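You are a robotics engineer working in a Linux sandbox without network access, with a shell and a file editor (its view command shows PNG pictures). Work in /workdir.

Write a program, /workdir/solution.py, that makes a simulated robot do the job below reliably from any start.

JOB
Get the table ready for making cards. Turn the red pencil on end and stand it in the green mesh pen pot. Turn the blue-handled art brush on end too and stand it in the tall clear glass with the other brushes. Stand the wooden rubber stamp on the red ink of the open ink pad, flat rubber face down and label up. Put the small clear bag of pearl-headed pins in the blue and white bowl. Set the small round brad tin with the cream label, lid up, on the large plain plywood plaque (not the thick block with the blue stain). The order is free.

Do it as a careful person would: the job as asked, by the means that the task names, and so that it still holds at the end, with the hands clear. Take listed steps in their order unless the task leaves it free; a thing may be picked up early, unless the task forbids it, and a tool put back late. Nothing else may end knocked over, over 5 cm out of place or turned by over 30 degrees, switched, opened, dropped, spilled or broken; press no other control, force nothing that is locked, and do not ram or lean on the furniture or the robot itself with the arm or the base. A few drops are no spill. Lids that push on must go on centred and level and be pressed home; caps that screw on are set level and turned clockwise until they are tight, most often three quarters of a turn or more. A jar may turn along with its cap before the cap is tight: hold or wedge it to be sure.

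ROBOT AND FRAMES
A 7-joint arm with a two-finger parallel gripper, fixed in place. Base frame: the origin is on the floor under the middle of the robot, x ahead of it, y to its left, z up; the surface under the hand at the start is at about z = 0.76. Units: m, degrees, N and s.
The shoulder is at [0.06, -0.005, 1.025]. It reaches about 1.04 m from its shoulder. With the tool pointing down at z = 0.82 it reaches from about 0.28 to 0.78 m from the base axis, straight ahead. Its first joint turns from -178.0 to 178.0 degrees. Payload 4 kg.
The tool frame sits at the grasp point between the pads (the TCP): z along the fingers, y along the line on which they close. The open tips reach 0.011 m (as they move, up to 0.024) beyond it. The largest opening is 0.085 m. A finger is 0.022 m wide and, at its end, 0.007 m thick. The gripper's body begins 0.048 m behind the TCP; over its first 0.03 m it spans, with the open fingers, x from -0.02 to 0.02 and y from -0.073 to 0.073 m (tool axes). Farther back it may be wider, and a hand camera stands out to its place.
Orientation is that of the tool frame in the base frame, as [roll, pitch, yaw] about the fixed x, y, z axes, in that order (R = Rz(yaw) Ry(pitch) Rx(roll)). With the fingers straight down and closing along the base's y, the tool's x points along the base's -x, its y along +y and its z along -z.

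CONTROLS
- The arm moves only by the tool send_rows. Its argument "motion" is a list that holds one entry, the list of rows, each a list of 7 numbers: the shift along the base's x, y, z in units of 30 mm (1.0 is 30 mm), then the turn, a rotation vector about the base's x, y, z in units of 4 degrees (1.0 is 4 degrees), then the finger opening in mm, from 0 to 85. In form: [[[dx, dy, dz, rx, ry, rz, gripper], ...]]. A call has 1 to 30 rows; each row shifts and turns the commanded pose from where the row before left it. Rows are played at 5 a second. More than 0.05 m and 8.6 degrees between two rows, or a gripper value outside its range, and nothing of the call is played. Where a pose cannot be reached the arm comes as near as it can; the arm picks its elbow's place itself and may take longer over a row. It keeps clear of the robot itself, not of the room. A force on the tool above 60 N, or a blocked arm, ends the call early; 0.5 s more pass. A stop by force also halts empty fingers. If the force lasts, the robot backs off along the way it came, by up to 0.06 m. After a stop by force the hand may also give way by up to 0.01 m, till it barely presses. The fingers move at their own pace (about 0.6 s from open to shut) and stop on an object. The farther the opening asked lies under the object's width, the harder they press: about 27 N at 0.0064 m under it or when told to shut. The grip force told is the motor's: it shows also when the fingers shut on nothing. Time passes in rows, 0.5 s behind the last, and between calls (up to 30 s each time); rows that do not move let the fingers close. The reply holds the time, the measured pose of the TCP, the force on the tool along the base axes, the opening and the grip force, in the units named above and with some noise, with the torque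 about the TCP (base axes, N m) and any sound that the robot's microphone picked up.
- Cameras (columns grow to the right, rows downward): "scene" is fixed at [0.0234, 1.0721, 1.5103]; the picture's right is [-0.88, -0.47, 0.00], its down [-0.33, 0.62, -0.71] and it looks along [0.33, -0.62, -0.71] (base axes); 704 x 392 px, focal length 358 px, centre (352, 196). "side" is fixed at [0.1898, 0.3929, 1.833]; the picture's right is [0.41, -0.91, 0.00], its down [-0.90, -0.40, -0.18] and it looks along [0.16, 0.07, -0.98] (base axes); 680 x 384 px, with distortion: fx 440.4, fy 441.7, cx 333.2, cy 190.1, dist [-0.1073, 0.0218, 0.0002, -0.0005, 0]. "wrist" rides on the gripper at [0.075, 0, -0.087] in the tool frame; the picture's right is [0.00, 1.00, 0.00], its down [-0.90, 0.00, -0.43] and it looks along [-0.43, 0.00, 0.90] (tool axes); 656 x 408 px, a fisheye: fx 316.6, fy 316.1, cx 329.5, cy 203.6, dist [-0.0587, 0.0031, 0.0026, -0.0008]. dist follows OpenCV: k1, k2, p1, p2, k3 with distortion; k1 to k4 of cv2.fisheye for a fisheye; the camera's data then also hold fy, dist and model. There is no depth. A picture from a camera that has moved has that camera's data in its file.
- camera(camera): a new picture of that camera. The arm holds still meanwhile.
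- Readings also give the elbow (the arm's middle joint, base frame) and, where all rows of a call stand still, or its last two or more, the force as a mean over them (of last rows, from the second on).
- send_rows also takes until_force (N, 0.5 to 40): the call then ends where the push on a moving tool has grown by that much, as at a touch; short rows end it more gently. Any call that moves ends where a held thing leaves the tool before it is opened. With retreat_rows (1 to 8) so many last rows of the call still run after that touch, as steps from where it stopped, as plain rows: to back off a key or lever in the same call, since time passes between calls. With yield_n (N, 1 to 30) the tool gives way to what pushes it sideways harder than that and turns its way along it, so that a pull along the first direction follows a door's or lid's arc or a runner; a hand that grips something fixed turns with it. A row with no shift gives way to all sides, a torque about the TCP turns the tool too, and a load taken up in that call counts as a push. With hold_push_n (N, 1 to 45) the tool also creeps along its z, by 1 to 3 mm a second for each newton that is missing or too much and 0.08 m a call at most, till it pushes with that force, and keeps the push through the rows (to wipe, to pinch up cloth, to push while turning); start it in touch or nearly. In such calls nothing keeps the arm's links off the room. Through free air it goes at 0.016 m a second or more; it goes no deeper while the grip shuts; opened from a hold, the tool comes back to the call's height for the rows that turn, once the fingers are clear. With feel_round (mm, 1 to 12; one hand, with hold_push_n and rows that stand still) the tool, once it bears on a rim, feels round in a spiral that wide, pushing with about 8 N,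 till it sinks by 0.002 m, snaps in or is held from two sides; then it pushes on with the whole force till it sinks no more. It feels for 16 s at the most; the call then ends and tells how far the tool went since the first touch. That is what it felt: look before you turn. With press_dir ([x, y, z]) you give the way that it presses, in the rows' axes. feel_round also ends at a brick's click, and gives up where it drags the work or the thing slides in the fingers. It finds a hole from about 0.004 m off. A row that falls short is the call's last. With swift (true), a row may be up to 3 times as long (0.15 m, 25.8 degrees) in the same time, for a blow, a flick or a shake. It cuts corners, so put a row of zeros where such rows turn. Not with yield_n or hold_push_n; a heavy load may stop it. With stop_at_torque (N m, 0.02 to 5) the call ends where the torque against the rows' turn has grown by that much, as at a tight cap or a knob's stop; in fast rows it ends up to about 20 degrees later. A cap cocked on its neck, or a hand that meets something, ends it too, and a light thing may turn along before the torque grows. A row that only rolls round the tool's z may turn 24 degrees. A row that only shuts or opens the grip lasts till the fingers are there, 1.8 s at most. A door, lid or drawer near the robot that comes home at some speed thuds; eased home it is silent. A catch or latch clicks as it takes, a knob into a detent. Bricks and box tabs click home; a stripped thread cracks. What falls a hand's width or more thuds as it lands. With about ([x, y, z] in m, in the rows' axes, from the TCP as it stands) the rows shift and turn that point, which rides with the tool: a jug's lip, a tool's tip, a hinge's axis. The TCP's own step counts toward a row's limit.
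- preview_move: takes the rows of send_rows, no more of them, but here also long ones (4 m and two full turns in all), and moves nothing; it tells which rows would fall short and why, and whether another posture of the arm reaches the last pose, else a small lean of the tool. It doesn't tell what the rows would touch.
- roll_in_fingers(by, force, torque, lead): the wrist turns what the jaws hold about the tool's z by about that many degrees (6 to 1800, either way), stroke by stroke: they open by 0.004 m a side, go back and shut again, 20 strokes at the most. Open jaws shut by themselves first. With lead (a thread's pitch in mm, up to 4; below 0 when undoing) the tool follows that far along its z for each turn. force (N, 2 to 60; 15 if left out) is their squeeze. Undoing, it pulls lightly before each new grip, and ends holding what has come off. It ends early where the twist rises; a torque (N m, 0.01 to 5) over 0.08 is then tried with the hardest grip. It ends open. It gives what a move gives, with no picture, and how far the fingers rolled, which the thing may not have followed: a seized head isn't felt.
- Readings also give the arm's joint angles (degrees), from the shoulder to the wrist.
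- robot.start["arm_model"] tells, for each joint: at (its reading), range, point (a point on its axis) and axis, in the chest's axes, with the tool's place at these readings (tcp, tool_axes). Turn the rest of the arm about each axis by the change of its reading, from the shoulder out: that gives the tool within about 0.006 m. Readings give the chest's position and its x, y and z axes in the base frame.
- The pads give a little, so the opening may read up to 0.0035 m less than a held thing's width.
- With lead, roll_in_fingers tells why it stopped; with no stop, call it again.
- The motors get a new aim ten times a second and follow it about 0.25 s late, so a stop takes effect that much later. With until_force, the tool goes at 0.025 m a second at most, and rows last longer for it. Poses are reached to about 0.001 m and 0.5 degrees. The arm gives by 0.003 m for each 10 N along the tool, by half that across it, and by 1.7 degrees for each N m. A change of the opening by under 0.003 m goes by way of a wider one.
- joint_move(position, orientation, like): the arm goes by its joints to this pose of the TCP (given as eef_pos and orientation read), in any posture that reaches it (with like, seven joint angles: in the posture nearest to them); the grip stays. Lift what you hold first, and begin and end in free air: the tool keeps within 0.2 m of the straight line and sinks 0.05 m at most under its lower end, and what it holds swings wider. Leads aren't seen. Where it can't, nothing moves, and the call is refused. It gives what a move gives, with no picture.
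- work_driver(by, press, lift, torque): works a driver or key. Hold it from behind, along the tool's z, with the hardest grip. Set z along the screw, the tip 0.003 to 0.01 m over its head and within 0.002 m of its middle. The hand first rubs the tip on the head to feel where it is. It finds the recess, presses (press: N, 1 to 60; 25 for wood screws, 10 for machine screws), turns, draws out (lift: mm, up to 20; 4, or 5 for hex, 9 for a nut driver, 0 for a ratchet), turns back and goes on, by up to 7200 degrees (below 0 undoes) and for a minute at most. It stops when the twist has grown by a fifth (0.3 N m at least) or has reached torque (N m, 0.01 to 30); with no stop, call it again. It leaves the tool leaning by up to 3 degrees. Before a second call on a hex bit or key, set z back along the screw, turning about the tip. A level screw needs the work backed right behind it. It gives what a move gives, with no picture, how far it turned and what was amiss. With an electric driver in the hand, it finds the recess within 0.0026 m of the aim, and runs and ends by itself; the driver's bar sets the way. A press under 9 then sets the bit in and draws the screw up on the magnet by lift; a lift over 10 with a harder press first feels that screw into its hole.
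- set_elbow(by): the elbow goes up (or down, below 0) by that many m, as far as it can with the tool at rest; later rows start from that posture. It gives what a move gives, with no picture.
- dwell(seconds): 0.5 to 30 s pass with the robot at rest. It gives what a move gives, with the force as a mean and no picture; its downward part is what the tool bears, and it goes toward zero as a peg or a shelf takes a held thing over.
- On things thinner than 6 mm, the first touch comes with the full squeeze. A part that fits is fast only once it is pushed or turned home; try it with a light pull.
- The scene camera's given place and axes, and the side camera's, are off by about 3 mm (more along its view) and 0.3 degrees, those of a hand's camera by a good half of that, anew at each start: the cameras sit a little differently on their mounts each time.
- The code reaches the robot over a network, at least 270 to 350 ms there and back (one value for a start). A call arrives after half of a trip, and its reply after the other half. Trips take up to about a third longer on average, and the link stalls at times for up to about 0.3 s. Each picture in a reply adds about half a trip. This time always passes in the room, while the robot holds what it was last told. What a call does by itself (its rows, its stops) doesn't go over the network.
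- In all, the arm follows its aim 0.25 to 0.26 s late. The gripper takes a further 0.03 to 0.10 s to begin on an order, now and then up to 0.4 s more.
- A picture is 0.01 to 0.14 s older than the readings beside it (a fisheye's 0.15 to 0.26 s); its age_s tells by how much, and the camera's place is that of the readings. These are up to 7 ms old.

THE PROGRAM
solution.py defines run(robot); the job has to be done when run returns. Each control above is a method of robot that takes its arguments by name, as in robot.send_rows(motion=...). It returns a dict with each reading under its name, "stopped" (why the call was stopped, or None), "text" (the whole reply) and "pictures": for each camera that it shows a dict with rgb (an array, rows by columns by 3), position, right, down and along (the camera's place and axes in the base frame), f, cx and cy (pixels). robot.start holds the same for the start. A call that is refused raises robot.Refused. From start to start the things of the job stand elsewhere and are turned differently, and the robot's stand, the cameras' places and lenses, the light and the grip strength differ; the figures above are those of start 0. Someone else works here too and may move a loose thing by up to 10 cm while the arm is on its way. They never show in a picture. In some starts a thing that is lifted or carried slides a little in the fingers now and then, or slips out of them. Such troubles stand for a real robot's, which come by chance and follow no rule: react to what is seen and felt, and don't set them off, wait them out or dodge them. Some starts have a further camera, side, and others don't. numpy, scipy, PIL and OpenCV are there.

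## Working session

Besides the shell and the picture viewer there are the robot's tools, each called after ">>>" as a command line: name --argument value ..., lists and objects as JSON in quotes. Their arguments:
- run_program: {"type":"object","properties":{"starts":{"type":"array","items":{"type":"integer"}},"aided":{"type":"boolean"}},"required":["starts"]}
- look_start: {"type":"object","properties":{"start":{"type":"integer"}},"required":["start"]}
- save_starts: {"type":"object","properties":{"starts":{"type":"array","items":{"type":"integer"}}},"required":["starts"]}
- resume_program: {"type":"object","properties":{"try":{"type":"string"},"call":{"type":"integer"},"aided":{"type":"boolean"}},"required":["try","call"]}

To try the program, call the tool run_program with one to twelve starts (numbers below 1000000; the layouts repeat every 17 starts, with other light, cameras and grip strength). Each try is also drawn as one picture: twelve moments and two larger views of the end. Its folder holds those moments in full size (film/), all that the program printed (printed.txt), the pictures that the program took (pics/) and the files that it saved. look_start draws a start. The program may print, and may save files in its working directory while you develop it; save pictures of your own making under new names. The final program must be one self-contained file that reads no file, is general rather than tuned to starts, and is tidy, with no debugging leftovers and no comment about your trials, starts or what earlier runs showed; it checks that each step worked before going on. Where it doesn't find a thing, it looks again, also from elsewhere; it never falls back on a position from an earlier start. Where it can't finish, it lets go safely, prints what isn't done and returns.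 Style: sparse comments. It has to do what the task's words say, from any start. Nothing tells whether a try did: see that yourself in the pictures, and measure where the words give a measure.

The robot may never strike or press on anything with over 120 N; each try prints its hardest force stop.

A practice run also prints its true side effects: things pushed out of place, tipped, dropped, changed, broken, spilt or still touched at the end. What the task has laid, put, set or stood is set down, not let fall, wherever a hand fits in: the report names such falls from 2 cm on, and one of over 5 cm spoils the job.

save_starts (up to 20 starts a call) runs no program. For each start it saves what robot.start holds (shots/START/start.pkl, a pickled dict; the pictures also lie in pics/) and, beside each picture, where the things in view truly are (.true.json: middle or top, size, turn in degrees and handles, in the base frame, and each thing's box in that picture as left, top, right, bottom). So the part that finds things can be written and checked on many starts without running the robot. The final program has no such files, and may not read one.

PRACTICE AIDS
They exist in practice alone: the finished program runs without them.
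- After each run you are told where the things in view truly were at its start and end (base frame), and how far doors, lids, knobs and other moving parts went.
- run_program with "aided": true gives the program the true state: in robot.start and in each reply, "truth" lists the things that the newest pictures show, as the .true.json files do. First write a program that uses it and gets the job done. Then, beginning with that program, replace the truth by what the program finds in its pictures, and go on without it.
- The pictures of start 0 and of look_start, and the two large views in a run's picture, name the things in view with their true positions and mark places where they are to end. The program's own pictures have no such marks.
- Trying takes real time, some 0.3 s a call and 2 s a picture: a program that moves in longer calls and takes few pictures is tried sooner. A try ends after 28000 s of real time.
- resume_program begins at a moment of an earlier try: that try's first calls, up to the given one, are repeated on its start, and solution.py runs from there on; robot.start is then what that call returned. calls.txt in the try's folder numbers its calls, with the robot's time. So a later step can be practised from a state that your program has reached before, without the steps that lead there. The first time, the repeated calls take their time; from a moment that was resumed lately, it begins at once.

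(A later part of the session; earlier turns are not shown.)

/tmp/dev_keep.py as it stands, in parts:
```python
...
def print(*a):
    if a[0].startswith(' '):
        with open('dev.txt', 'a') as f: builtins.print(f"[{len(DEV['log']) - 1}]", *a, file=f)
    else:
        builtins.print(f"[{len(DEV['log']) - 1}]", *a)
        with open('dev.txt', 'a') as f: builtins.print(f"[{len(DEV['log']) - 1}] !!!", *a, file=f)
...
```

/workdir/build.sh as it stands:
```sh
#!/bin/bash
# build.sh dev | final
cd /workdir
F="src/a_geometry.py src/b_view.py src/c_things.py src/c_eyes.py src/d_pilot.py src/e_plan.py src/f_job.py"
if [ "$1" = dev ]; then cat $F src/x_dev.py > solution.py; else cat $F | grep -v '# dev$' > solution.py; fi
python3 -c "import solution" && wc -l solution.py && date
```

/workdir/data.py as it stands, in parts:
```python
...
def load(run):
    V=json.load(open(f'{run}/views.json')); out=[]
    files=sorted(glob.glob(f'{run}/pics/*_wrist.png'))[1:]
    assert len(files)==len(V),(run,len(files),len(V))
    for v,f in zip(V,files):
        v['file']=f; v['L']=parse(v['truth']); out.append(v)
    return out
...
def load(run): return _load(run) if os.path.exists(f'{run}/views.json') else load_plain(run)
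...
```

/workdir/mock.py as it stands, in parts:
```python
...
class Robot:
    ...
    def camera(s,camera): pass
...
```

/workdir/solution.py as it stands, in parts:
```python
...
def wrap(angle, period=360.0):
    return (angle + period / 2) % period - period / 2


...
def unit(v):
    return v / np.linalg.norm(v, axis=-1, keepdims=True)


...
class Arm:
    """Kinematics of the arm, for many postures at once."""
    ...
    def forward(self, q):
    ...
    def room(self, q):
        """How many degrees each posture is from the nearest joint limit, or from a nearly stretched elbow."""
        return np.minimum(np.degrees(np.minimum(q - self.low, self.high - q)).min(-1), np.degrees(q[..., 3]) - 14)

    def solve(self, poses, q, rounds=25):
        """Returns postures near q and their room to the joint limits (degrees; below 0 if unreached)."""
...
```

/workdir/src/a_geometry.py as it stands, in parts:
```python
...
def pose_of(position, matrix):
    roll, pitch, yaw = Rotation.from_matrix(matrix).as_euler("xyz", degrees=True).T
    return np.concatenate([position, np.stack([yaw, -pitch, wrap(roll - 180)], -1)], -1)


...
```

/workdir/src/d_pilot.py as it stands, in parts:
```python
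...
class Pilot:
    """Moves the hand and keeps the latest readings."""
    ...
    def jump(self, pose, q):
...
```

>>> run_program --starts '[1,2,3]'

```text
start 1: the program ran to its end; ended at 75 s after 63 calls; force stops 0; side effects: none; picture: runs/029_start1/film.png
truly, at the start (base frame, m): pencil middle [0.249, 0.319, 0.764], turned 161.0 degrees; pen pot middle [0.463, 0.382, 0.809], turned 179.0 degrees; art brush middle [0.394, 0.182, 0.765], turned 85.0 degrees; tall glass middle [0.53, 0.155, 0.835], turned -138.0 degrees; rubber stamp middle [0.635, 0.406, 0.774], turned 28.0 degrees; ink pad top [0.762, 0.323, 0.774], turned -58.0 degrees; bag of pearl pins middle [0.494, 0.523, 0.783], turned 30.0 degrees; cereal bowl middle [0.406, 0.78, 0.79], turned -169.0 degrees; round brad tin middle [0.606, 0.522, 0.769], turned -138.0 degrees; plywood plaque middle [0.213, 0.427, 0.764], turned 86.0 degrees; art brush middle [0.519, 0.137, 0.886], turned -120.0 degrees; art brush middle [0.531, 0.133, 0.886], turned -89.0 degrees; art brush middle [0.55, 0.153, 0.884], turned -44.0 degrees
truly, at the end (base frame, m): pencil middle [0.249, 0.319, 0.764], turned 161.0 degrees; pen pot middle [0.463, 0.382, 0.809], turned 179.0 degrees; art brush middle [0.394, 0.182, 0.765], turned 85.0 degrees; tall glass middle [0.53, 0.155, 0.835], turned -138.0 degrees; rubber stamp middle [0.635, 0.406, 0.774], turned 28.0 degrees; ink pad top [0.762, 0.323, 0.774], turned -58.0 degrees; bag of pearl pins middle [0.494, 0.523, 0.783], turned 30.0 degrees; cereal bowl middle [0.406, 0.78, 0.79], turned -169.0 degrees; round brad tin middle [0.606, 0.522, 0.769], turned -138.0 degrees; plywood plaque middle [0.213, 0.427, 0.764], turned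 86.0 degrees; art brush middle [0.519, 0.137, 0.886], turned -120.0 degrees; art brush middle [0.531, 0.133, 0.886], turned -89.0 degrees; art brush middle [0.55, 0.153, 0.884], turned -44.0 degrees
55

start 2: the program ran to its end; ended at 73 s after 60 calls; force stops 0; side effects: none; picture: runs/029_start2/film.png
truly, at the start (base frame, m): pencil middle [0.294, 0.394, 0.764], turned -28.0 degrees; pen pot middle [0.448, 0.391, 0.809], turned -117.0 degrees; art brush middle [0.303, 0.161, 0.765], turned -80.0 degrees; tall glass middle [0.537, 0.112, 0.835], turned 9.0 degrees; rubber stamp middle [0.441, 0.209, 0.774], turned 2.0 degrees; ink pad top [0.613, 0.294, 0.774], turned -135.0 degrees; bag of pearl pins middle [0.463, 0.573, 0.783], turned -80.0 degrees; cereal bowl middle [0.381, 0.771, 0.79], turned 63.0 degrees; round brad tin middle [0.606, 0.472, 0.769], turned -138.0 degrees; plywood plaque middle [0.369, 0.538, 0.764], turned -94.0 degrees; art brush middle [0.521, 0.124, 0.884], turned 103.0 degrees; art brush middle [0.548, 0.13, 0.886], turned 58.0 degrees; art brush middle [0.556, 0.121, 0.886], turned 27.0 degrees; ink pad middle [0.639, 0.269, 0.768], turned -135.0 degrees
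truly, at the end (base frame, m): pencil middle [0.294, 0.394, 0.764], turned -28.0 degrees; pen pot middle [0.448, 0.391, 0.809], turned -117.0 degrees; art brush middle [0.303, 0.161, 0.765], turned -80.0 degrees; tall glass middle [0.537, 0.112, 0.835], turned 9.0 degrees; rubber stamp middle [0.441, 0.209, 0.774], turned 2.0 degrees; ink pad top [0.613, 0.294, 0.774], turned -135.0 degrees; bag of pearl pins middle [0.463, 0.573, 0.783], turned -80.0 degrees; cereal bowl middle [0.381, 0.771, 0.79], turned 63.0 degrees; round brad tin middle [0.606, 0.472, 0.769], turned -138.0 degrees; plywood plaque middle [0.369, 0.538, 0.764], turned -94.0 degrees; art brush middle [0.521, 0.124, 0.884], turned 103.0 degrees; art brush middle [0.548, 0.13, 0.886], turned 58.0 degrees; art brush middle [0.556, 0.121, 0.886], turned 27.0 degrees
48

start 3: the program ran to its end; ended at 128 s after 101 calls; force stops 0; side effects: none; picture: runs/029_start3/film.png
truly, at the start (base frame, m): pencil middle [0.297, -0.148, 0.764], turned 99.0 degrees; pen pot middle [0.681, -0.045, 0.809], turned 2.0 degrees; art brush middle [0.506, 0.014, 0.765], turned -19.0 degrees; tall glass middle [0.806, -0.108, 0.835], turned 5.0 degrees; rubber stamp middle [0.587, -0.087, 0.774], turned -34.0 degrees; ink pad top [0.81, 0.07, 0.774], turned -179.0 degrees; bag of pearl pins middle [0.441, 0.273, 0.783], turned 173.0 degrees; cereal bowl middle [0.421, 0.63, 0.79], turned 2.0 degrees; round brad tin middle [0.706, 0.221, 0.769], turned -138.0 degrees; plywood plaque middle [0.461, 0.408, 0.764], turned -122.0 degrees
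truly, at the end (base frame, m): pencil middle [0.297, -0.148, 0.764], turned 99.0 degrees; pen pot middle [0.681, -0.045, 0.809], turned 2.0 degrees; art brush middle [0.506, 0.014, 0.765], turned -19.0 degrees; tall glass middle [0.806, -0.108, 0.835], turned 5.0 degrees; rubber stamp middle [0.587, -0.087, 0.774], turned -34.0 degrees; ink pad top [0.81, 0.07, 0.774], turned -179.0 degrees; bag of pearl pins middle [0.441, 0.273, 0.783], turned 173.0 degrees; cereal bowl middle [0.421, 0.63, 0.79], turned 2.0 degrees; round brad tin middle [0.706, 0.221, 0.769], turned -138.0 degrees; plywood plaque middle [0.461, 0.408, 0.764], turned -122.0 degrees; brad tin lid middle [0.706, 0.221, 0.777], turned -138.0 degrees; art brush middle [0.791, -0.095, 0.884], turned 99.0 degrees; airmail envelope pack middle [0.748, 0.315, 0.768], turned -156.0 degrees; green brad card middle [0.776, 0.257, 0.763], turned -151.0 degrees; art brush middle [0.819, -0.091, 0.886], turned 54.0 degrees
truly, parts that move: charm organiser right clip turns from 0 (shut) to 100 (open) degrees: -0 at the start, -0 to -0 on the way, -0 at the end
98
```

```bash
cd /workdir; export OMP_NUM_THREADS=1 OPENBLAS_NUM_THREADS=1; ./build.sh dev; cat > t73.py <<'E'
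import pickle,numpy as np,json,sys
import solution as S
np.set_printoptions(suppress=True,precision=2,linewidth=200)
s=pickle.load(open('shots/0/start.pkl','rb')); A=S.Arm(s)
def swivel(q):
    pts=A.forward(q[None])[2][0]; sh,e,w=S.SHOULDER,pts[3],pts[5]
    n=S.unit(w-sh); up=S.unit(S.UP-n*n[2]); return np.degrees(np.arctan2(np.cross(up,e-sh)@n,(e-sh)@up))
for k in sys.argv[1:]:
    L=json.load(open(f'runs/029_start{k}/ik.json'))
    for e in L:
        q=np.radians(e['q']); pose=np.array(e['pose'])
        if e['tag'] in('begin','start','elbow','still'): m=q
        else:
            pose[3]=last[3]+S.wrap(pose[3]-last[3])
            for p in np.linspace(last,pose,5)[1:]: m=A.solve(p[None],m[None],7)[0][0]
        last=pose
        print(e['tag'][:5].ljust(5),pose[:5],np.degrees(q).round(),'sw',round(swivel(q)),'| mine',round(swivel(m)),round(float(A.room(m))))
E
python3 t73.py 3 1
```

```text
1860 solution.py
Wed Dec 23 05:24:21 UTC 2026
start [  0.22   0.3    1.21 180.    -0.  ] [ 67.   5.   6.  72.  -0. 103. 119.] sw 1 | mine 1 14
begin [  0.22   0.3    1.21 180.    -0.  ] [ 67.   5.   6.  72.  -0. 103. 119.] sw 1 | mine 1 14
row   [  0.29   0.25   1.19 156.7    1.1 ] [ 58.   4.  13.  76.  -2. 100. 112.] sw 0 | mine 0 17
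row   [  0.36   0.19   1.17 133.6    1.9 ] [ 48.   6.  20.  78.  -4.  97. 105.] sw -2 | mine -1 20
row   [  0.43   0.14   1.15 110.3    2.8 ] [39. 11. 27. 75. -8. 95. 97.] sw -6 | mine -3 22
row   [ 0.48  0.1   1.14 94.3   4.  ] [ 34.  17.  34.  72. -13.  94.  92.] sw -12 | mine -4 24
row   [ 0.53  0.07  1.13 79.2   3.9 ] [ 28.  22.  37.  67. -17.  94.  85.] sw -17 | mine -4 24
begin [ 0.53  0.07  1.13 79.2   3.9 ] [ 28.  22.  37.  67. -17.  94.  85.] sw -17 | mine -17 23
row   [ 0.48  0.12  1.13 97.4  16.8 ] [ 25.  16.  30.  76. -25.  93. 101.] sw -10 | mine -6 25
row   [  0.43   0.17   1.14 115.4   29.1 ] [ 23.  17.  27.  78. -33. 101. 117.] sw -9 | mine -2 19
row   [  0.4    0.2    1.14 127.2   37.7 ] [ 22.  20.  23.  77. -38. 108. 125.] sw -8 | mine 1 13
begin [  0.4    0.2    1.14 127.2   37.7 ] [ 22.  20.  23.  77. -38. 108. 125.] sw -8 | mine -8 9
row   [  0.35   0.26   1.14 149.7   35.5 ] [ 30.  22.  15.  72. -32. 110. 130.] sw -6 | mine 0 8
row   [  0.3    0.31   1.13 171.    32.9 ] [ 40.  26.  10.  66. -26. 113. 136.] sw -4 | mine 6 6
row   [  0.28   0.34   1.13 186.3   31.9 ] [ 46.  30.   5.  59. -23. 117. 140.] sw -1 | mine 11 2
row   [  0.24   0.38   1.13 200.5   30.  ] [ 43.  35. -21.  52.  -9. 117. 135.] sw 16 | mine 14 0
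still [   0.24    0.38    1.13 -159.6    30.1 ] [ 43.  34. -21.  52.  -9. 117. 135.] sw 16 | mine 16 0
elbow [   0.24    0.38    1.13 -159.6    30.  ] [ 43.  34. -21.  52.  -9. 117. 135.] sw 16 | mine 16 0
begin [   0.24    0.38    1.13 -159.6    30.  ] [ 43.  34. -21.  52.  -9. 117. 135.] sw 16 | mine 16 0
row   [   0.3     0.34    1.13 -182.9    25.3 ] [ 34.  28. -16.  61. -13. 108. 126.] sw 11 | mine 9 9
row   [   0.36    0.31    1.12 -205.5    19.8 ] [ 28.  23. -11.  67. -14.  99. 115.] sw 7 | mine 4 18
row   [   0.41    0.28    1.12 -229.3    14.9 ] [ 25.  20.  -5.  70. -13.  92. 101.] sw 4 | mine 1 24
row   [   0.46    0.25    1.11 -252.1     9.6 ] [ 27.  21.   3.  69. -11.  89.  84.] sw 0 | mine -1 28
row   [   0.52    0.22    1.11 -274.7     4.8 ] [27. 26.  9. 62. -8. 91. 66.] sw -3 | mine -3 26
row   [   0.56    0.19    1.11 -290.4     1.4 ] [26. 31. 13. 54. -8. 95. 54.] sw -6 | mine -4 22
row   [   0.6     0.17    1.1  -306.     -2.3 ] [ 24.  39.  16.  40.  -9. 104.  41.] sw -9 | mine -4 14
begin [ 0.6   0.17  1.1  54.   -2.3 ] [ 24.  39.  16.  40.  -9. 104.  41.] sw -9 | mine -9 13
row   [ 0.58  0.16  1.1  74.8   6.2 ] [ 19.  30.  10.  57. -10.  91.  64.] sw -4 | mine -2 26
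row   [ 0.56  0.15  1.1  95.9  14.1 ] [ 12.  28.   6.  62. -17.  91.  89.] sw -1 | mine 3 27
row   [  0.54   0.14   1.1  116.2   22.8 ] [  3.  31.  -0.  59. -21.  99. 111.] sw 2 | mine 5 19
row   [  0.51   0.13   1.1  137.3   30.7 ] [ -1.  38.  -6.  50. -20. 112. 128.] sw 7 | mine 10 5
begin [  0.51   0.13   1.1  137.3   30.7 ] [ -1.  38.  -6.  50. -20. 112. 128.] sw 7 | mine 7 5
row   [  0.5    0.26   1.12 144.    10.  ] [ 22.  31.  -6.  52.  -6. 101. 116.] sw 6 | mine 6 16
row   [  0.48   0.34   1.12 149.1   -4.  ] [ 39.  32.  -3.  49.   5.  98. 108.] sw 4 | mine 4 19
row   [  0.47   0.42   1.13 153.8  -18.3 ] [ 55.  37.  -0.  41.  19.  98. 102.] sw 3 | mine 2 19
still [  0.47   0.42   1.13 153.8  -18.3 ] [ 55.  37.  -0.  41.  19.  98. 102.] sw 3 | mine 3 19
elbow [  0.47   0.42   1.13 153.8  -18.3 ] [ 55.  37.  -0.  41.  19.  98. 102.] sw 3 | mine 3 19
begin [  0.47   0.42   1.13 153.8  -18.3 ] [ 55.  37.  -0.  41.  19.  98. 102.] sw 3 | mine 3 19
row   [  0.45   0.31   1.12 157.8  -12.1 ] [ 43.  21.  -4.  68.  13.  87. 111.] sw 4 | mine 3 30
row   [  0.43   0.19   1.11 161.5   -6.2 ] [ 28.  10.  -4.  83.   5.  83. 129.] sw 2 | mine 1 34
begin [  0.43   0.19   1.11 161.5   -6.2 ] [ 28.  10.  -4.  83.   5.  83. 129.] sw 2 | mine 2 34
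row   [  0.43   0.16   1.11 140.3    1.2 ] [ 26.  13.   4.  80.  -2.  88. 119.] sw 0 | mine 1 29
row   [  0.43   0.14   1.11 118.5    8.2 ] [ 21.  13.   9.  81. -10.  89. 107.] sw -1 | mine 0 28
row   [ 0.44  0.11  1.11 97.2  15.8 ] [ 14.  10.  13.  86. -18.  86.  97.] sw -2 | mine 0 32
row   [ 0.44  0.09  1.11 75.7  23.  ] [ 10.   6.  17.  94. -25.  79.  87.] sw -1 | mine 0 38
row   [ 0.44  0.07  1.11 61.7  27.8 ] [  7.   1.  19. 100. -29.  72.  81.] sw 0 | mine 1 45
row   [ 0.45  0.05  1.11 47.1  32.4 ] [  6.  -4.  20. 107. -30.  63.  72.] sw 3 | mine 2 38
begin [ 0.45  0.05  1.11 47.1  32.4 ] [  6.  -4.  20. 107. -30.  63.  72.] sw 3 | mine 3 38
row   [ 0.43  0.09  1.11 69.8  26.7 ] [  9.   2.  17.  99. -28.  75.  84.] sw 0 | mine 1 42
row   [ 0.41  0.13  1.12 92.9  20.7 ] [ 14.   5.  12.  91. -22.  84.  93.] sw 0 | mine 1 33
row   [  0.39   0.17   1.12 115.4   15.2 ] [ 19.   9.   6.  84. -16.  90. 102.] sw 0 | mine 2 27
row   [  0.38   0.21   1.13 138.     9.2 ] [ 26.  11.  -0.  80.  -8.  93. 111.] sw 2 | mine 3 24
row   [  0.36   0.25   1.13 160.6    3.8 ] [ 32.  12.  -7.  78.  -2.  93. 122.] sw 3 | mine 4 24
row   [  0.35   0.28   1.14 176.3   -0.4 ] [ 38.  12.  -8.  77.   2.  91. 130.] sw 4 | mine 4 26
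row   [  0.33   0.31   1.14 191.1   -4.1 ] [ 41.  11. -12.  77.   5.  88. 139.] sw 5 | mine 4 29
begin [   0.33    0.31    1.14 -168.9    -4.1 ] [ 41.  11. -12.  77.   5.  88. 139.] sw 5 | mine 5 28
row   [   0.39    0.28    1.12 -192.5    -0.4 ] [ 36.  17.  -6.  72.   2.  91. 126.] sw 4 | mine 3 26
row   [   0.45    0.26    1.11 -216.3     3.1 ] [ 30.  22.  -1.  67.  -3.  92. 112.] sw 2 | mine 0 25
row   [   0.51    0.23    1.1  -240.4     6.6 ] [ 27.  28.   6.  60. -10.  93.  98.] sw -2 | mine -2 24
begin [  0.51   0.23   1.1  119.6    6.6 ] [ 27.  28.   6.  60. -10.  93.  98.] sw -2 | mine -2 24
row   [ 0.48  0.2   1.11 97.9  13.4 ] [ 23.  18.   9.  75. -16.  86.  85.] sw -2 | mine -1 31
row   [ 0.44  0.16  1.12 75.3  20.1 ] [ 20.   6.  13.  90. -21.  77.  72.] sw -1 | mine 0 40
row   [ 0.42  0.13  1.12 61.   24.2 ] [ 19.  -2.  14. 100. -21.  69.  61.] sw 2 | mine 2 45
row   [ 0.4   0.11  1.13 46.3  28.8 ] [ 16. -11.  12. 108. -19.  62.  48.] sw 6 | mine 3 37
begin [ 0.4   0.11  1.13 46.3  28.8 ] [ 16. -11.  12. 108. -19.  62.  48.] sw 6 | mine 6 37
row   [ 0.42  0.06  1.1  62.9  14.4 ] [ 16.   1.  17.  96. -14.  76.  67.] sw 1 | mine 1 40
row   [ 0.43  0.03  1.09 74.7   4.8 ] [15.  7. 17. 91. -7. 81. 77.] sw -2 | mine 0 36
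begin [ 0.43  0.03  1.09 74.7   4.8 ] [15.  7. 17. 91. -7. 81. 77.] sw -2 | mine -2 36
row   [ 0.42  0.06  1.1  51.6   7.  ] [20.  4. 16. 94. -6. 78. 49.] sw 0 | mine 0 39
row   [ 0.41  0.09  1.11 29.3   9.8 ] [24. -1. 12. 96. -3. 75. 18.] sw 1 | mine 1 42
row   [ 0.4   0.12  1.12  6.2  11.6 ] [ 28.  -2.   6.  96.   3.  75. -16.] sw 2 | mine 1 42
row   [  0.39   0.15   1.13 -16.4   14.3 ] [ 32.  -1.  -0.  93.  11.  78. -50.] sw 1 | mine 1 39
row   [  0.38   0.17   1.14 -39.5   16.6 ] [ 37.   4.  -5.  88.  17.  86. -83.] sw 2 | mine 2 31
row   [  0.37   0.19   1.15 -54.4   18.2 ] [  41.    8.   -6.   81.   19.   94. -101.] sw 3 | mine 3 23
still [  0.37   0.19   1.15 -54.3   18.2 ] [  41.    8.   -6.   81.   19.   94. -101.] sw 3 | mine 3 23
elbow [  0.37   0.19   1.15 -54.3   18.2 ] [  41.    8.   -6.   81.   19.   94. -101.] sw 3 | mine 3 23
begin [  0.37   0.19   1.15 -54.3   18.2 ] [  41.    8.   -6.   81.   19.   94. -101.] sw 3 | mine 3 23
row   [  0.38   0.19   1.15 -30.4   18.4 ] [ 39.   3.  -7.  88.  18.  85. -77.] sw 2 | mine 2 32
row   [ 0.38  0.18  1.14 -6.9  18.7 ] [ 35.  -2.  -5.  93.  14.  76. -50.] sw 1 | mine 1 41
row   [ 0.39  0.18  1.14 16.8  19.4 ] [ 33.  -6.   0.  98.   6.  69. -18.] sw 1 | mine 2 47
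row   [ 0.39  0.18  1.14 40.7  19.8 ] [47. -6. 20. 99. -2. 68. 15.] sw 5 | mine 3 47
row   [ 0.39  0.17  1.13 64.   19.7 ] [ 45.  -3.  28.  97. -13.  73.  50.] sw 3 | mine 2 44
row   [ 0.4   0.17  1.13 87.8  20.3 ] [ 40.   4.  33.  91. -22.  83.  82.] sw -2 | mine 0 35
row   [  0.4    0.17   1.13 111.9   20.7 ] [ 40.  11.  38.  86. -26.  93. 110.] sw -8 | mine -1 27
begin [  0.4    0.17   1.13 111.9   20.7 ] [ 40.  11.  38.  86. -26.  93. 110.] sw -8 | mine -8 24
row   [ 0.43  0.12  1.13 91.2  12.2 ] [ 42.   8.  40.  86. -18.  88.  89.] sw -7 | mine -4 30
row   [ 0.45  0.08  1.12 70.2   3.  ] [ 44.  12.  45.  82. -11.  88.  71.] sw -11 | mine -4 29
row   [ 0.47  0.03  1.12 49.6  -5.8 ] [ 40.  20.  50.  74. -10.  95.  57.] sw -20 | mine -6 22
row   [  0.5   -0.01   1.12  29.4  -14.1 ] [ 30.  32.  54.  61. -15. 108.  48.] sw -32 | mine -8 11
row   [  0.51  -0.04   1.13  14.7  -19.9 ] [  4.  35.  13.  47.   0. 117.  23.] sw -7 | mine -7 0
still [  0.51  -0.04   1.12  14.8  -20.  ] [  4.  35.  13.  47.   0. 117.  23.] sw -7 | mine -7 0
elbow [  0.51  -0.04   1.12  14.8  -20.  ] [  4.  35.  13.  47.   0. 117.  23.] sw -7 | mine -7 0
begin [  0.51  -0.04   1.12  14.8  -20.  ] [  4.  35.  13.  47.   0. 117.  23.] sw -7 | mine -7 0
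row   [  0.51  -0.     1.12  -8.1  -14.2 ] [  6.  30.  16.  56.  -8. 109.  -1.] sw -8 | mine -4 8
row   [  0.5    0.04   1.11 -31.1   -8.3 ] [ 14.  23.  20.  67. -12.  98. -27.] sw -8 | mine -3 20
row   [  0.5    0.08   1.1  -54.6   -2.3 ] [ 25.  19.  23.  75.  -9.  89. -57.] sw -8 | mine -2 29
row   [  0.49   0.12   1.09 -77.2    3.6 ] [ 36.  20.  26.  76.  -5.  86. -87.] sw -10 | mine -2 31
row   [  0.49   0.15   1.08 -92.4    7.5 ] [  42.   23.   29.   74.   -4.   88. -107.] sw -12 | mine -2 29
start [  0.38   0.25   1.17 180.    -0.  ] [ 36.  14.  -2.  68.   0.  98. 142.] sw 2 | mine 2 19
begin [  0.38   0.25   1.17 180.    -0.  ] [ 36.  14.  -2.  68.   0.  98. 142.] sw 2 | mine 2 19
row   [  0.34   0.29   1.16 157.6    0.7 ] [ 44.  12.  -2.  70.  -0.  97. 111.] sw 2 | mine 2 20
row   [  0.29   0.32   1.16 135.9    1.9 ] [51. 11. -2. 74. -1. 95. 82.] sw 2 | mine 2 22
row   [  0.24   0.36   1.15 113.5    3.  ] [59. 11. -3. 74. -2. 93. 51.] sw 2 | mine 2 24
begin [  0.24   0.36   1.15 113.5    3.  ] [59. 11. -3. 74. -2. 93. 51.] sw 2 | mine 2 24
row   [ 0.29  0.35  1.16 90.6  10.2 ] [53.  8.  1. 79. -7. 86. 39.] sw 1 | mine 1 31
row   [ 0.33  0.34  1.15 67.8  17.2 ] [51.  4.  4. 85. -7. 74. 22.] sw 1 | mine 1 43
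row   [ 0.37  0.33  1.15 45.3  24.3 ] [51.  1.  5. 91.  0. 63. -1.] sw 1 | mine 1 54
row   [ 0.42  0.32  1.15 22.5  31.3 ] [ 54.   3.   3.  94.  17.  57. -34.] sw 1 | mine 1 52
row   [ 0.46  0.3   1.15 -0.5  38.6 ] [ 67.   8.  14.  91.  33.  60. -66.] sw -2 | mine 1 54
row   [  0.49   0.3    1.15 -16.    43.1 ] [ 70.  16.  16.  85.  39.  68. -82.] sw -4 | mine 0 47
begin [  0.49   0.3    1.15 -16.    43.1 ] [ 70.  16.  16.  85.  39.  68. -82.] sw -4 | mine -4 49
row   [  0.48   0.23   1.13 -21.7   35.  ] [ 64.  11.  17.  90.  31.  69. -77.] sw -3 | mine -2 47
row   [  0.47   0.17   1.11 -27.8   27.3 ] [ 57.   8.  20.  92.  24.  70. -72.] sw -3 | mine -1 46
begin [  0.47   0.17   1.11 -27.8   27.3 ] [ 57.   8.  20.  92.  24.  70. -72.] sw -3 | mine -3 47
row   [ 0.45  0.13  1.11 -4.6  28.9 ] [ 53.  -5.  21. 107.  22.  56. -45.] sw 4 | mine 3 38
row   [ 0.43  0.08  1.1  19.2  29.7 ] [ 70. -19.  44. 114.  20.  51. -13.] sw 25 | mine 12 31
row   [ 0.41  0.04  1.09 42.9  31.4 ] [ 80. -35.  57. 115.  22.  56.  15.] sw 53 | mine 22 30
row   [ 0.39 -0.    1.08 65.6  32.8 ] [ 89. -51.  62. 109.  25.  71.  36.] sw 76 | mine 28 36
begin [ 0.39 -0.    1.08 65.6  32.8 ] [ 89. -51.  62. 109.  25.  71.  36.] sw 76 | mine 76 36
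row   [ 0.43  0.12  1.11 61.4  27.7 ] [104. -34.  68. 104.  20.  64.  24.] sw 51 | mine 58 41
row   [ 0.45  0.2   1.12 58.4  24.9 ] [122. -24.  80.  96.  17.  64.  17.] sw 36 | mine 51 48
still [ 0.45  0.2   1.12 58.4  25.1 ] [122. -24.  80.  97.  17.  64.  17.] sw 36 | mine 36 48
elbow [ 0.45  0.2   1.12 58.4  25.1 ] [117. -12.  90.  97.  -2.  62.  34.] sw 17 | mine 17 48
begin [ 0.45  0.2   1.12 58.4  25.1 ] [117. -12.  90.  97.  -2.  62.  34.] sw 17 | mine 17 48
row   [ 0.46  0.15  1.13 77.   11.8 ] [138. -23. 102.  82.  14.  84.  43.] sw 32 | mine 50 29
row   [ 0.46  0.1   1.13 95.8  -2.2 ] [146. -26. 104.  77.  28.  97.  58.] sw 36 | mine 65 9
row   [  0.47   0.05   1.13 114.8  -15.7 ] [144. -24. 101.  82.  39.  97.  75.] sw 33 | mine 58 7
row   [  0.47  -0.     1.14 133.2  -29.3 ] [121. -18.  82.  97.  47.  85.  90.] sw 27 | mine 53 15
begin [  0.47  -0.     1.14 133.2  -29.3 ] [121. -18.  82.  97.  47.  85.  90.] sw 27 | mine 27 32
row   [  0.39   0.1    1.14 117.   -20.9 ] [143. -13.  96.  91.  32.  95.  70.] sw 18 | mine 31 16
row   [  0.32   0.2    1.14 100.6  -11.9 ] [166. -14. 105.  85.  21. 101.  42.] sw 19 | mine 35 11
row   [ 0.26  0.27  1.14 89.6  -6.4 ] [176. -14. 106.  84.  16.  98.  22.] sw 18 | mine 38 2
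still [ 0.26  0.27  1.14 89.8  -6.2 ] [175. -14. 106.  84.  15.  98.  22.] sw 18 | mine 18 0
elbow [ 0.26  0.27  1.14 89.8  -6.2 ] [175. -14. 106.  84.  15.  98.  22.] sw 18 | mine 18 0
begin [ 0.26  0.27  1.14 89.8  -6.2 ] [175. -14. 106.  84.  15.  98.  22.] sw 18 | mine 18 0
row   [ 0.29  0.23  1.13 66.   -8.2 ] [170. -14. 109.  85.  14.  98.   6.] sw 18 | mine 40 9
row   [  0.32   0.2    1.12  42.4  -10.6 ] [165. -16. 111.  85.  14. 100. -11.] sw 21 | mine 46 11
row   [  0.34   0.16   1.11  18.5  -13.  ] [160. -17. 119.  85.  10.  99. -23.] sw 19 | mine 54 11
row   [  0.37   0.13   1.1   -4.7  -14.8 ] [156. -18. 126.  85.   6.  97. -35.] sw 18 | mine 62 11
row   [  0.4    0.09   1.09 -28.7  -17.3 ] [150. -19. 132.  84.   2.  95. -46.] sw 16 | mine 70 12
row   [  0.42   0.06   1.08 -52.7  -19.3 ] [145. -19. 138.  85.  -4.  91. -58.] sw 14 | mine 79 15
begin [  0.42   0.06   1.08 -52.7  -19.3 ] [145. -19. 138.  85.  -4.  91. -58.] sw 14 | mine 14 26
row   [  0.42   0.13   1.09 -31.    -9.4 ] [157. -18. 132.  84.   5.  90. -55.] sw 15 | mine 44 23
row   [ 0.41  0.2   1.1  -8.9   0.6 ] [162. -18. 118.  85.  17.  86. -53.] sw 21 | mine 63 17
row   [ 0.4   0.26  1.1  12.3  10.4 ] [168. -19. 109.  87.  26.  80. -47.] sw 24 | mine 64 8
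row   [ 0.4   0.33  1.11 33.8  20.4 ] [166. -20. 100.  91.  31.  68. -36.] sw 26 | mine 64 5
row   [ 0.39  0.41  1.12 55.7  30.2 ] [166. -24.  94.  94.  35.  57. -23.] sw 33 | mine 65 3
row   [ 0.39  0.45  1.12 69.9  36.9 ] [167. -31.  90.  94.  39.  50. -13.] sw 43 | mine 68 4
still [ 0.39  0.45  1.12 69.9  36.9 ] [167. -31.  90.  94.  39.  50. -13.] sw 43 | mine 43 8
elbow [ 0.39  0.45  1.12 69.9  36.9 ] [170. -20. 108.  94.  14.  43.   8.] sw 24 | mine 24 5
begin [ 0.39  0.45  1.12 69.9  36.9 ] [170. -20. 108.  94.  14.  43.   8.] sw 24 | mine 24 5
row   [ 0.34  0.39  1.1  73.3  23.7 ] [169. -16. 107.  94.  12.  58.  11.] sw 21 | mine 41 9
row   [ 0.29  0.34  1.09 76.3   9.9 ] [173. -16. 107.  93.  14.  73.   9.] sw 20 | mine 47 4
```

```bash
cd /workdir; export OMP_NUM_THREADS=1 OPENBLAS_NUM_THREADS=1; cat > t74.py <<'E'
import pickle,numpy as np,json,sys
import solution as S
from scipy.spatial.transform import Rotation
np.set_printoptions(suppress=True,precision=3,linewidth=200)
s=pickle.load(open('shots/0/start.pkl','rb')); A=S.Arm(s)
D=[]
for k in (1,2,3):
    L=json.load(open(f'runs/029_start{k}/ik.json'))
    for a,b in zip(L[:-1],L[1:]):
        if b['tag']=='row':
            qa,qb=np.radians(a['q']),np.radians(b['q']); q=(qa+qb)/2
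            pos,M,pts,d=A.forward(q[None]); J=np.concatenate([np.cross(d,pos[:,None]-pts),d],2)[0].T
            n=np.linalg.svd(J)[2][-1]; n*=np.sign(n[2] if abs(n[2])>.05 else n[0])
            D.append((q,qb-qa,n,min(A.room(qa),A.room(qb))))
for q,dq,n,r in D[:90]: print(np.degrees(q).round(),np.degrees(dq).round(),n.round(2),round(float(np.degrees(n@dq)),1),round(float(r)))
pickle.dump(D,open('/tmp/D.pkl','wb'))
E
python3 t74.py | cut -c1-170
```

```text
[ 40.  13.  -2.  69.   0.  98. 127.] [  8.  -1.  -0.   2.  -1.  -0. -30.] [ 0.57 -0.03  0.78  0.02 -0.18  0.    0.17] -0.7 19
[48. 12. -2. 72. -1. 96. 97.] [  7.  -2.  -0.   3.  -1.  -2. -29.] [ 0.58 -0.03  0.78  0.02 -0.16  0.    0.16] -0.7 20
[55. 11. -3. 74. -2. 94. 67.] [  8.   0.  -1.   1.  -0.  -2. -31.] [ 0.59 -0.03  0.77  0.02 -0.15  0.    0.15] -0.8 22
[56. 10. -1. 76. -4. 89. 45.] [ -6.  -3.   5.   5.  -5.  -7. -12.] [ 0.61 -0.02  0.77  0.02 -0.14  0.01  0.14] -0.8 24
[52.  6.  3. 82. -7. 80. 31.] [ -2.  -4.   3.   7.  -0. -11. -17.] [ 0.65 -0.02  0.75  0.02 -0.1   0.01  0.09] -0.7 31
[51.  3.  5. 88. -3. 69. 10.] [  0.  -3.   0.   6.   7. -11. -23.] [ 0.68 -0.02  0.73  0.02 -0.05  0.    0.05] -0.8 43
[ 53.   2.   4.  92.   9.  60. -18.] [  3.   1.  -1.   2.  17.  -6. -33.] [ 0.69 -0.02  0.72  0.02 -0.04 -0.    0.04] -1.0 52
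[ 60.   6.   9.  92.  25.  59. -50.] [ 13.   6.  10.  -2.  16.   4. -32.] [ 0.66 -0.01  0.74  0.02 -0.11 -0.04  0.09] 11.5 52
[ 68.  12.  15.  88.  36.  64. -74.] [  3.   7.   3.  -6.   6.   8. -16.] [ 0.6   0.01  0.76  0.02 -0.2  -0.1   0.15] -0.9 49
[ 67.  13.  17.  87.  35.  69. -80.] [-6. -5.  1.  4. -8.  1.  4.] [ 0.58  0.02  0.76  0.02 -0.2  -0.11  0.16] -0.6 48
[ 60.   9.  18.  91.  27.  70. -75.] [-7. -3.  2.  3. -8.  1.  6.] [ 0.62  0.01  0.75  0.02 -0.15 -0.07  0.13] -0.7 47
[ 55.   1.  20. 100.  23.  63. -59.] [ -4. -13.   1.  15.  -1. -14.  26.] [ 0.7  -0.01  0.72  0.02 -0.02 -0.01  0.02] -0.7 38
[ 61. -12.  33. 111.  21.  53. -29.] [ 17. -14.  23.   7.  -3.  -5.  32.] [ 0.73 -0.11  0.53  0.01  0.28  0.08 -0.28] 16.4 31
[ 75. -27.  51. 115.  21.  53.   1.] [ 10. -16.  13.   1.   2.   5.  28.] [ 0.53 -0.28  0.11  0.    0.53  0.17 -0.57] -2.5 30
[ 84. -43.  59. 112.  23.  63.  25.] [  9. -16.   5.  -7.   3.  16.  21.] [-0.35  0.38  0.2   0.   -0.52 -0.23  0.61] -0.5 30
[ 97. -42.  65. 106.  22.  68.  30.] [ 15.  17.   6.  -5.  -5.  -7. -12.] [-0.31  0.4   0.26  0.   -0.52 -0.22  0.6 ] 0.7 36
[113. -29.  74. 100.  18.  64.  20.] [18.  9. 13. -8. -3. -0. -7.] [-0.27  0.4   0.25  0.   -0.58 -0.16  0.59] 0.1 41
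[128. -18.  96.  89.   6.  73.  39.] [ 21. -11.  12. -15.  16.  22.   9.] [ 0.08  0.36  0.57 -0.   -0.52 -0.04  0.51] -0.2 33
[142. -25. 103.  79.  21.  90.  51.] [ 8. -3.  2. -6. 13. 13. 15.] [ 0.16  0.34  0.68 -0.   -0.43 -0.15  0.44] 0.5 20
[145. -25. 102.  79.  33.  97.  67.] [-3.  2. -3.  5. 11.  1. 17.] [ 0.15  0.35  0.68 -0.   -0.4  -0.25  0.41] 0.4 20
[132. -21.  91.  89.  43.  91.  83.] [-23.   6. -19.  15.   9. -12.  15.] [-0.02  0.43  0.56  0.   -0.42 -0.38  0.43] 0.2 20
[132. -15.  89.  94.  40.  90.  80.] [ 22.   6.  14.  -6. -15.  10. -21.] [-0.1   0.46  0.49  0.   -0.42 -0.38  0.48] -0.1 22
[154. -13. 101.  88.  27.  98.  56.] [ 22.  -1.   9.  -6. -11.   6. -28.] [ 0.22  0.35  0.71 -0.   -0.31 -0.2   0.44] 0.7 9
[171. -14. 106.  84.  18.  99.  32.] [ 10.   0.   1.  -1.  -6.  -3. -20.] [ 0.3   0.3   0.75 -0.   -0.28 -0.12  0.41] -2.3 0
[172. -14. 108.  85.  15.  98.  14.] [ -6.  -1.   3.   1.  -2.   0. -16.] [ 0.33  0.28  0.75 -0.01 -0.28 -0.09  0.4 ] -5.4 0
[167. -15. 110.  85.  14.  99.  -2.] [ -5.  -3.   2.  -0.  -0.   1. -17.] [ 0.35  0.27  0.76 -0.01 -0.26 -0.08  0.39] -7.5 6
[162. -17. 115.  85.  12.  99. -17.] [ -5.  -0.   7.   0.  -4.  -1. -12.] [ 0.38  0.25  0.77 -0.01 -0.25 -0.06  0.38] 0.2 10
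[158. -18. 122.  85.   8.  98. -29.] [ -4.  -2.   7.  -0.  -3.  -2. -12.] [ 0.43  0.21  0.77 -0.01 -0.23 -0.03  0.35] 0.0 15
[153. -19. 129.  85.   4.  96. -41.] [ -5.  -1.   7.  -0.  -5.  -2. -12.] [ 0.45  0.18  0.78 -0.01 -0.23 -0.01  0.33] -0.0 20
[148. -19. 135.  85.  -1.  93. -52.] [ -6.  -0.   6.   1.  -5.  -4. -12.] [ 0.47  0.15  0.78 -0.01 -0.23  0.02  0.31] -0.3 22
[151. -18. 135.  85.   1.  90. -57.] [12.  2. -6. -1.  9. -1.  3.] [ 0.48  0.15  0.77 -0.01 -0.24  0.01  0.3 ] 0.2 18
[160. -18. 125.  85.  11.  88. -54.] [  5.  -1. -14.   1.  12.  -4.   2.] [ 0.43  0.2   0.76 -0.01 -0.28 -0.05  0.33] -11.6 13
[165. -19. 113.  86.  22.  83. -50.] [ 6. -1. -9.  2.  9. -6.  6.] [ 0.33  0.27  0.73 -0.01 -0.36 -0.13  0.38] -5.5 7
[167. -19. 105.  89.  28.  74. -42.] [ -1.  -0.  -9.   4.   5. -12.  12.] [ 0.21  0.32  0.66 -0.   -0.45 -0.2   0.42] -0.9 7
[166. -22.  97.  92.  33.  63. -29.] [  0.  -5.  -7.   3.   5. -12.  13.] [ 0.08  0.36  0.54 -0.   -0.55 -0.25  0.46] 1.2 9
[167. -28.  92.  94.  37.  54. -18.] [ 1. -7. -4.  1.  3. -7. 10.] [-0.01  0.35  0.44  0.   -0.61 -0.28  0.48] 0.3 8
[170. -18. 107.  94.  13.  51.   9.] [-1.  3. -1. -1. -2. 15.  3.] [ 0.23  0.27  0.58 -0.   -0.55 -0.07  0.48] 1.5 5
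[171. -16. 107.  93.  13.  66.  10.] [ 4.  1.  0. -0.  2. 14. -2.] [ 0.27  0.29  0.65 -0.   -0.46 -0.07  0.44] -1.6 2
[ 26.  15. -10.  72.   2.  94. 132.] [  2.   2.   3.  -3.  -1.   1. -22.] [ 0.55 -0.05  0.78  0.02 -0.2  -0.01  0.19] -0.6 23
[ 28.  17.  -7.  69.   1.  95. 110.] [  2.   2.   4.  -3.  -2.   1. -22.] [ 0.53 -0.04  0.79  0.02 -0.23 -0.    0.21] -0.7 22
[30. 18. -3. 67. -1. 95. 88.] [  2.   1.   4.  -1.  -1.  -1. -22.] [ 0.52 -0.03  0.79  0.02 -0.25  0.    0.21] -0.6 22
[32. 19.  1. 65. -2. 95. 66.] [  2.   1.   4.  -2.  -2.  -0. -22.] [ 0.5  -0.02  0.79  0.02 -0.27  0.01  0.22] -0.6 22
[33. 20.  4. 63. -4. 94. 47.] [  1.   1.   3.  -1.  -0.  -0. -15.] [ 0.49 -0.01  0.79  0.02 -0.28  0.01  0.23] -0.4 22
[35. 21.  7. 63. -4. 94. 33.] [  2.   0.   3.  -0.  -0.  -1. -15.] [ 0.48 -0.    0.79  0.02 -0.29  0.02  0.23] -0.5 23
[40. 20. 11. 65. -4. 92. 12.] [  8.  -2.   6.   4.  -0.  -3. -27.] [ 0.49  0.01  0.79  0.02 -0.29  0.02  0.23] 2.7 23
[ 48.  19.  15.  68.  -4.  89. -16.] [  7.  -0.   3.   2.   2.  -1. -27.] [ 0.5   0.02  0.79  0.02 -0.28  0.01  0.23] -0.7 27
[ 55.  20.  18.  69.  -2.  88. -43.] [  7.   1.   3.   1.   1.  -1. -28.] [ 0.5   0.03  0.79  0.02 -0.28  0.01  0.23] -0.7 28
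[ 61.  22.  22.  68.  -2.  89. -70.] [  6.   3.   4.  -2.  -0.   3. -26.] [ 0.48  0.05  0.79  0.02 -0.3   0.01  0.25] -0.6 26
[ 67.  25.  27.  66.  -4.  93. -96.] [  6.   4.   6.  -3.  -4.   4. -24.] [ 0.44  0.07  0.79  0.02 -0.33  0.02  0.27] 2.5 22
[  71.   28.   31.   63.   -7.   96. -116.] [  2.   3.   3.  -3.  -3.   3. -16.] [ 0.4   0.09  0.79  0.02 -0.35  0.04  0.29] -0.4 19
[  72.   30.   30.   59.   -5.   99. -114.] [-0.  1. -5. -5.  6.  1. 20.] [ 0.38  0.09  0.79  0.02 -0.37  0.03  0.29] -0.4 18
[ 72.  30.  26.  56.   1.  98. -95.] [ 1. -2. -4. -0.  6. -3. 19.] [ 0.38  0.07  0.79  0.02 -0.38 -0.    0.28] -0.4 18
[ 72.  27.  22.  59.   7.  92. -76.] [ 0. -4. -5.  5.  6. -8. 19.] [ 0.41  0.05  0.79  0.02 -0.37 -0.03  0.26] -0.4 21
[ 63.  20.  14.  68.   6.  86. -50.] [-20. -10. -11.  13.  -7.  -4.  31.] [ 0.5   0.02  0.78  0.02 -0.29 -0.02  0.23] -9.4 29
[ 46.  14.   8.  75.   1.  88. -18.] [-13.  -1.  -1.   1.  -4.   9.  34.] [ 0.57 -0.    0.78  0.02 -0.2  -0.    0.19] -0.7 25
[36. 15.  7. 76.  1. 95. 13.] [-8.  2. -1.  1.  6.  7. 29.] [ 0.57 -0.01  0.78  0.02 -0.17 -0.    0.19] -0.8 18
[30. 15.  6. 79.  8. 98. 36.] [-3. -1. -1.  5.  8. -1. 17.] [ 0.57 -0.01  0.78  0.02 -0.16 -0.03  0.2 ] -0.6 18
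[28. 13.  5. 85. 16. 95. 51.] [-2. -3. -1.  7.  9. -4. 13.] [ 0.6  -0.01  0.77  0.02 -0.13 -0.05  0.17] -0.5 19
[30. 10. -0. 87. 18. 92. 61.] [ 7. -2. -9. -2. -7. -2.  6.] [ 0.62 -0.02  0.76  0.02 -0.11 -0.04  0.14] -0.8 24
[36. 11. -8. 82. 11. 90. 68.] [ 5.  4. -7. -8. -7. -1.  9.] [ 0.6  -0.04  0.77  0.02 -0.14 -0.03  0.16] -0.8 26
[ 41.  20. -16.  69.   5.  92.  78.] [  5.  13.  -7. -18.  -4.   5.  11.] [ 0.49 -0.07  0.79  0.02 -0.27 -0.02  0.23] -0.8 22
[ 48.  38. -21.  39.   2. 106.  89.] [ 11.  23.  -5. -42.  -1.  22.  12.] [ 0.25 -0.08  0.79  0.02 -0.5  -0.01  0.24] -0.4 0
[ 53.  46. -21.  23.   4. 116. 109.] [-2. -7.  5. 11.  5. -3. 27.] [ 0.14 -0.06  0.77  0.02 -0.59 -0.01  0.17] 6.0 0
[ 47.  37. -21.  38.   9. 108. 136.] [ -8. -11.  -4.  20.   6. -12.  26.] [ 0.26 -0.08  0.79  0.02 -0.49 -0.03  0.24] -0.2 3
[ 35.  28. -27.  56.  12.  96. 162.] [-16.  -8.  -9.  14.   1. -12.  27.] [ 0.37 -0.11  0.79  0.02 -0.4  -0.05  0.26] -4.1 -1
[  9.  35. -68.  68.  32.  93. 175.] [-36.  22. -73.  10.  38.   7.  -0.] [ 0.17 -0.29  0.7   0.01 -0.48 -0.2   0.35] -83.5 -1
[ -1.  42. -99.  74.  49.  94. 163.] [ 15.  -8.  10.   2.  -3.  -6. -26.] [-0.11 -0.37  0.56 -0.   -0.52 -0.38  0.35] 1.6 0
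[ 14.  37. -90.  73.  49.  92. 141.] [ 17.  -2.   9.  -5.   1.   2. -17.] [-0.02 -0.36  0.6  -0.   -0.52 -0.35  0.33] -0.7 25
[ 32.  36. -80.  66.  50.  94. 126.] [ 19.   1.  10.  -8.   3.   3. -14.] [ 0.07 -0.32  0.66  0.   -0.52 -0.32  0.28] 1.4 21
[ 58.  23. -28.  64.  25.  85. 124.] [  3.  -2.   5.   3.   2.   3. -21.] [ 0.42 -0.11  0.78  0.02 -0.37 -0.11  0.24] -0.4 30
[ 60.  22. -23.  66.  26.  89. 104.] [  1.  -1.   5.   1.   1.   5. -19.] [ 0.46 -0.09  0.78  0.02 -0.32 -0.11  0.23] -0.4 25
[ 61.  22. -18.  65.  26.  95.  86.] [  0.   1.   5.  -3.  -1.   7. -17.] [ 0.46 -0.08  0.79  0.02 -0.3  -0.11  0.23] -0.5 18
[ 60.  24. -13.  63.  24. 101.  70.] [ -2.   2.   5.  -2.  -2.   6. -15.] [ 0.45 -0.06  0.8   0.02 -0.3  -0.1   0.24] -0.3 13
[ 62.   5.   9.  74.  -1. 102. 115.] [-9. -1.  7.  4. -2. -3. -7.] [ 0.66 -0.01  0.75  0.02 -0.06  0.    0.07] -1.2 14
[ 53.   5.  17.  77.  -3.  98. 108.] [-9.  2.  7.  2. -2. -3. -7.] [ 0.66 -0.    0.75  0.02 -0.06  0.    0.08] -1.1 17
[ 44.   9.  24.  77.  -6.  96. 101.] [-9.  5.  7. -3. -4. -1. -8.] [ 0.62  0.02  0.77  0.02 -0.11  0.01  0.13] -1.2 20
[ 36.  14.  30.  73. -11.  95.  95.] [-5.  5.  7. -3. -5. -1. -5.] [ 0.55  0.05  0.79  0.02 -0.19  0.04  0.2 ] 3.3 22
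[ 31.  20.  36.  69. -15.  94.  89.] [-6.  6.  3. -5. -4. -0. -7.] [ 0.48  0.09  0.79  0.02 -0.27  0.07  0.25] -1.1 22
[ 26.  20.  34.  71. -21.  94.  93.] [-3. -6. -7.  9. -8. -1. 17.] [ 0.49  0.08  0.79  0.02 -0.26  0.09  0.24] -1.0 23
[ 24.  17.  29.  77. -29.  97. 109.] [-2.  1. -3.  2. -9.  8. 15.] [ 0.53  0.06  0.79  0.02 -0.2   0.11  0.2 ] 2.0 16
[ 22.  19.  25.  77. -36. 104. 121.] [-1.  3. -4. -1. -4.  7.  8.] [ 0.53  0.05  0.79  0.02 -0.18  0.14  0.2 ] -0.7 9
[ 26.  21.  19.  75. -35. 109. 127.] [ 8.  2. -8. -5.  6.  3.  6.] [ 0.51  0.04  0.79  0.02 -0.19  0.15  0.22] -1.3 7
[ 35.  24.  13.  69. -29. 112. 133.] [10.  3. -5. -6.  6.  3.  6.] [ 0.48  0.02  0.8   0.02 -0.22  0.13  0.25] 1.6 4
[ 43.  28.   8.  63. -25. 115. 138.] [ 6.  4. -5. -7.  4.  4.  4.] [ 0.44  0.    0.81  0.02 -0.25  0.11  0.28] -1.0 0
[ 45.  32.  -8.  56. -16. 117. 137.] [ -3.   5. -27.  -7.  14.   0.  -5.] [ 0.39 -0.05  0.81  0.02 -0.31  0.08  0.3 ] -28.7 0
[ 38.  31. -19.  57. -11. 112. 130.] [-10.  -7.   5.   9.  -4. -10.  -9.] [ 0.38 -0.09  0.8   0.02 -0.33  0.06  0.3 ] -0.9 0
[ 31.  25. -13.  64. -13. 103. 121.] [ -6.  -5.   6.   6.  -1.  -9. -11.] [ 0.45 -0.07  0.8   0.02 -0.29  0.06  0.27] -0.8 9
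[ 27.  21.  -8.  69. -13.  96. 108.] [ -3.  -3.   6.   3.   1.  -7. -15.] [ 0.49 -0.05  0.79  0.02 -0.27  0.06  0.24] -0.8 18
[ 26.  20.  -1.  70. -12.  91.  92.] [  2.   1.   8.  -1.   2.  -3. -17.] [ 0.5  -0.03  0.79  0.02 -0.27  0.05  0.23] 2.5 25
[27. 23.  6. 66. -9. 90. 75.] [  0.   5.   6.  -7.   3.   2. -18.] [ 0.47 -0.    0.79  0.02 -0.31  0.04  0.24] -0.8 26
```

```bash
cd /workdir; export OMP_NUM_THREADS=1 OPENBLAS_NUM_THREADS=1; cat > t75.py <<'E'
import pickle,numpy as np,json,sys
import solution as S
from scipy.spatial.transform import Rotation
np.set_printoptions(suppress=True,precision=3,linewidth=200)
s=pickle.load(open('shots/0/start.pkl','rb')); A=S.Arm(s)
rng=np.random.default_rng(0)
q=np.radians(rng.uniform([-60,0,-40,20,-100,60,-170],[70,70,40,120,100,114,170],(200000,7)))
p,R,pts,_=A.forward(q); cam=p+R@S.CAMERA; look=R@np.array([-.43,0,.9]); T=np.array([-.056,.17,1.5]); d=T-cam; n=np.linalg.norm(d,axis=1)
right=R[:,:,1]
c=(look*d).sum(1)/n
ok=(c>.85)&(n>.33)&(n<.7)&(p[:,2]>1.15)&(p[:,0]>.2)&(p[:,0]<.55)&(pts[:,5,0]<.62)
for i in np.where(ok)[0][np.argsort(-c[ok])][:25]: print(np.degrees(q[i]).round(),cam[i],c[i].round(2),n[i].round(2))
E
python3 t75.py
```

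```text
[-18.  40. -37. 109. -58. 113.  14.] [0.33  0.237 1.156] 0.93 0.52
[-35.  47. -37. 104. -55. 113.  -5.] [0.405 0.124 1.11 ] 0.93 0.61
[-16.  36. -37. 118. -70. 111.  28.] [0.321 0.264 1.194] 0.91 0.49
[  5.  56. -38.  96. -62. 111.  51.] [0.345 0.372 1.157] 0.9 0.56
[-20.  69. -34. 118. -72. 111.  75.] [0.451 0.188 1.089] 0.9 0.65
[-47.  56. -37. 117. -64. 110.  63.] [0.455 0.04  1.142] 0.89 0.64
[ 17.  64. -40.  54. -78. 110.  -7.] [0.467 0.491 1.211] 0.89 0.68
[-11.  68. -37. 101. -74. 109.  63.] [0.486 0.27  1.104] 0.89 0.68
[-13.  58. -36. 118. -72. 106.  64.] [0.395 0.267 1.127] 0.89 0.59
[ 37.  64. -35.  54. -91. 112.  21.] [0.323 0.6   1.259] 0.89 0.62
[  6.  60. -38.  70. -86. 112.  35.] [0.522 0.394 1.249] 0.88 0.67
[-26.  57. -33. 119. -68. 105.  37.] [0.418 0.192 1.083] 0.88 0.63
[ -5.  58. -38.  98. -59. 109.  58.] [0.395 0.314 1.14 ] 0.88 0.59
[-42.  45. -40. 118. -53. 105. -21.] [0.325 0.115 1.084] 0.88 0.57
[ 39.  54. -31.  34. -92. 111.  -8.] [0.309 0.575 1.396] 0.87 0.55
[  8.  59. -39. 103. -64. 113. -57.] [0.236 0.299 1.084] 0.86 0.52
[-50.  48. -36. 113. -57. 111. -22.] [0.375 0.046 1.09 ] 0.85 0.61
```

```bash
cd /workdir; cat src/a_geometry.py src/d_pilot.py > solution.py; cat >> solution.py <<'E'

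import sys
def run(robot):
    pilot = Pilot(robot)
    for q in ([-16, 36, -37, 114, -70, 110, 28], [5, 50, -38, 96, -66, 111, 45]):
        q = np.radians(q)
        for part in (0.34, 0.5, 1.0):
            m = pilot.q + part * (q - pilot.q)
            pose = pose_of(*pilot.arm.forward(m[None])[:2])[0]
            print(pilot.jump(pose, m), pose.round(2))
        robot.camera(camera="wrist")
E
```

```text
(no output)
```

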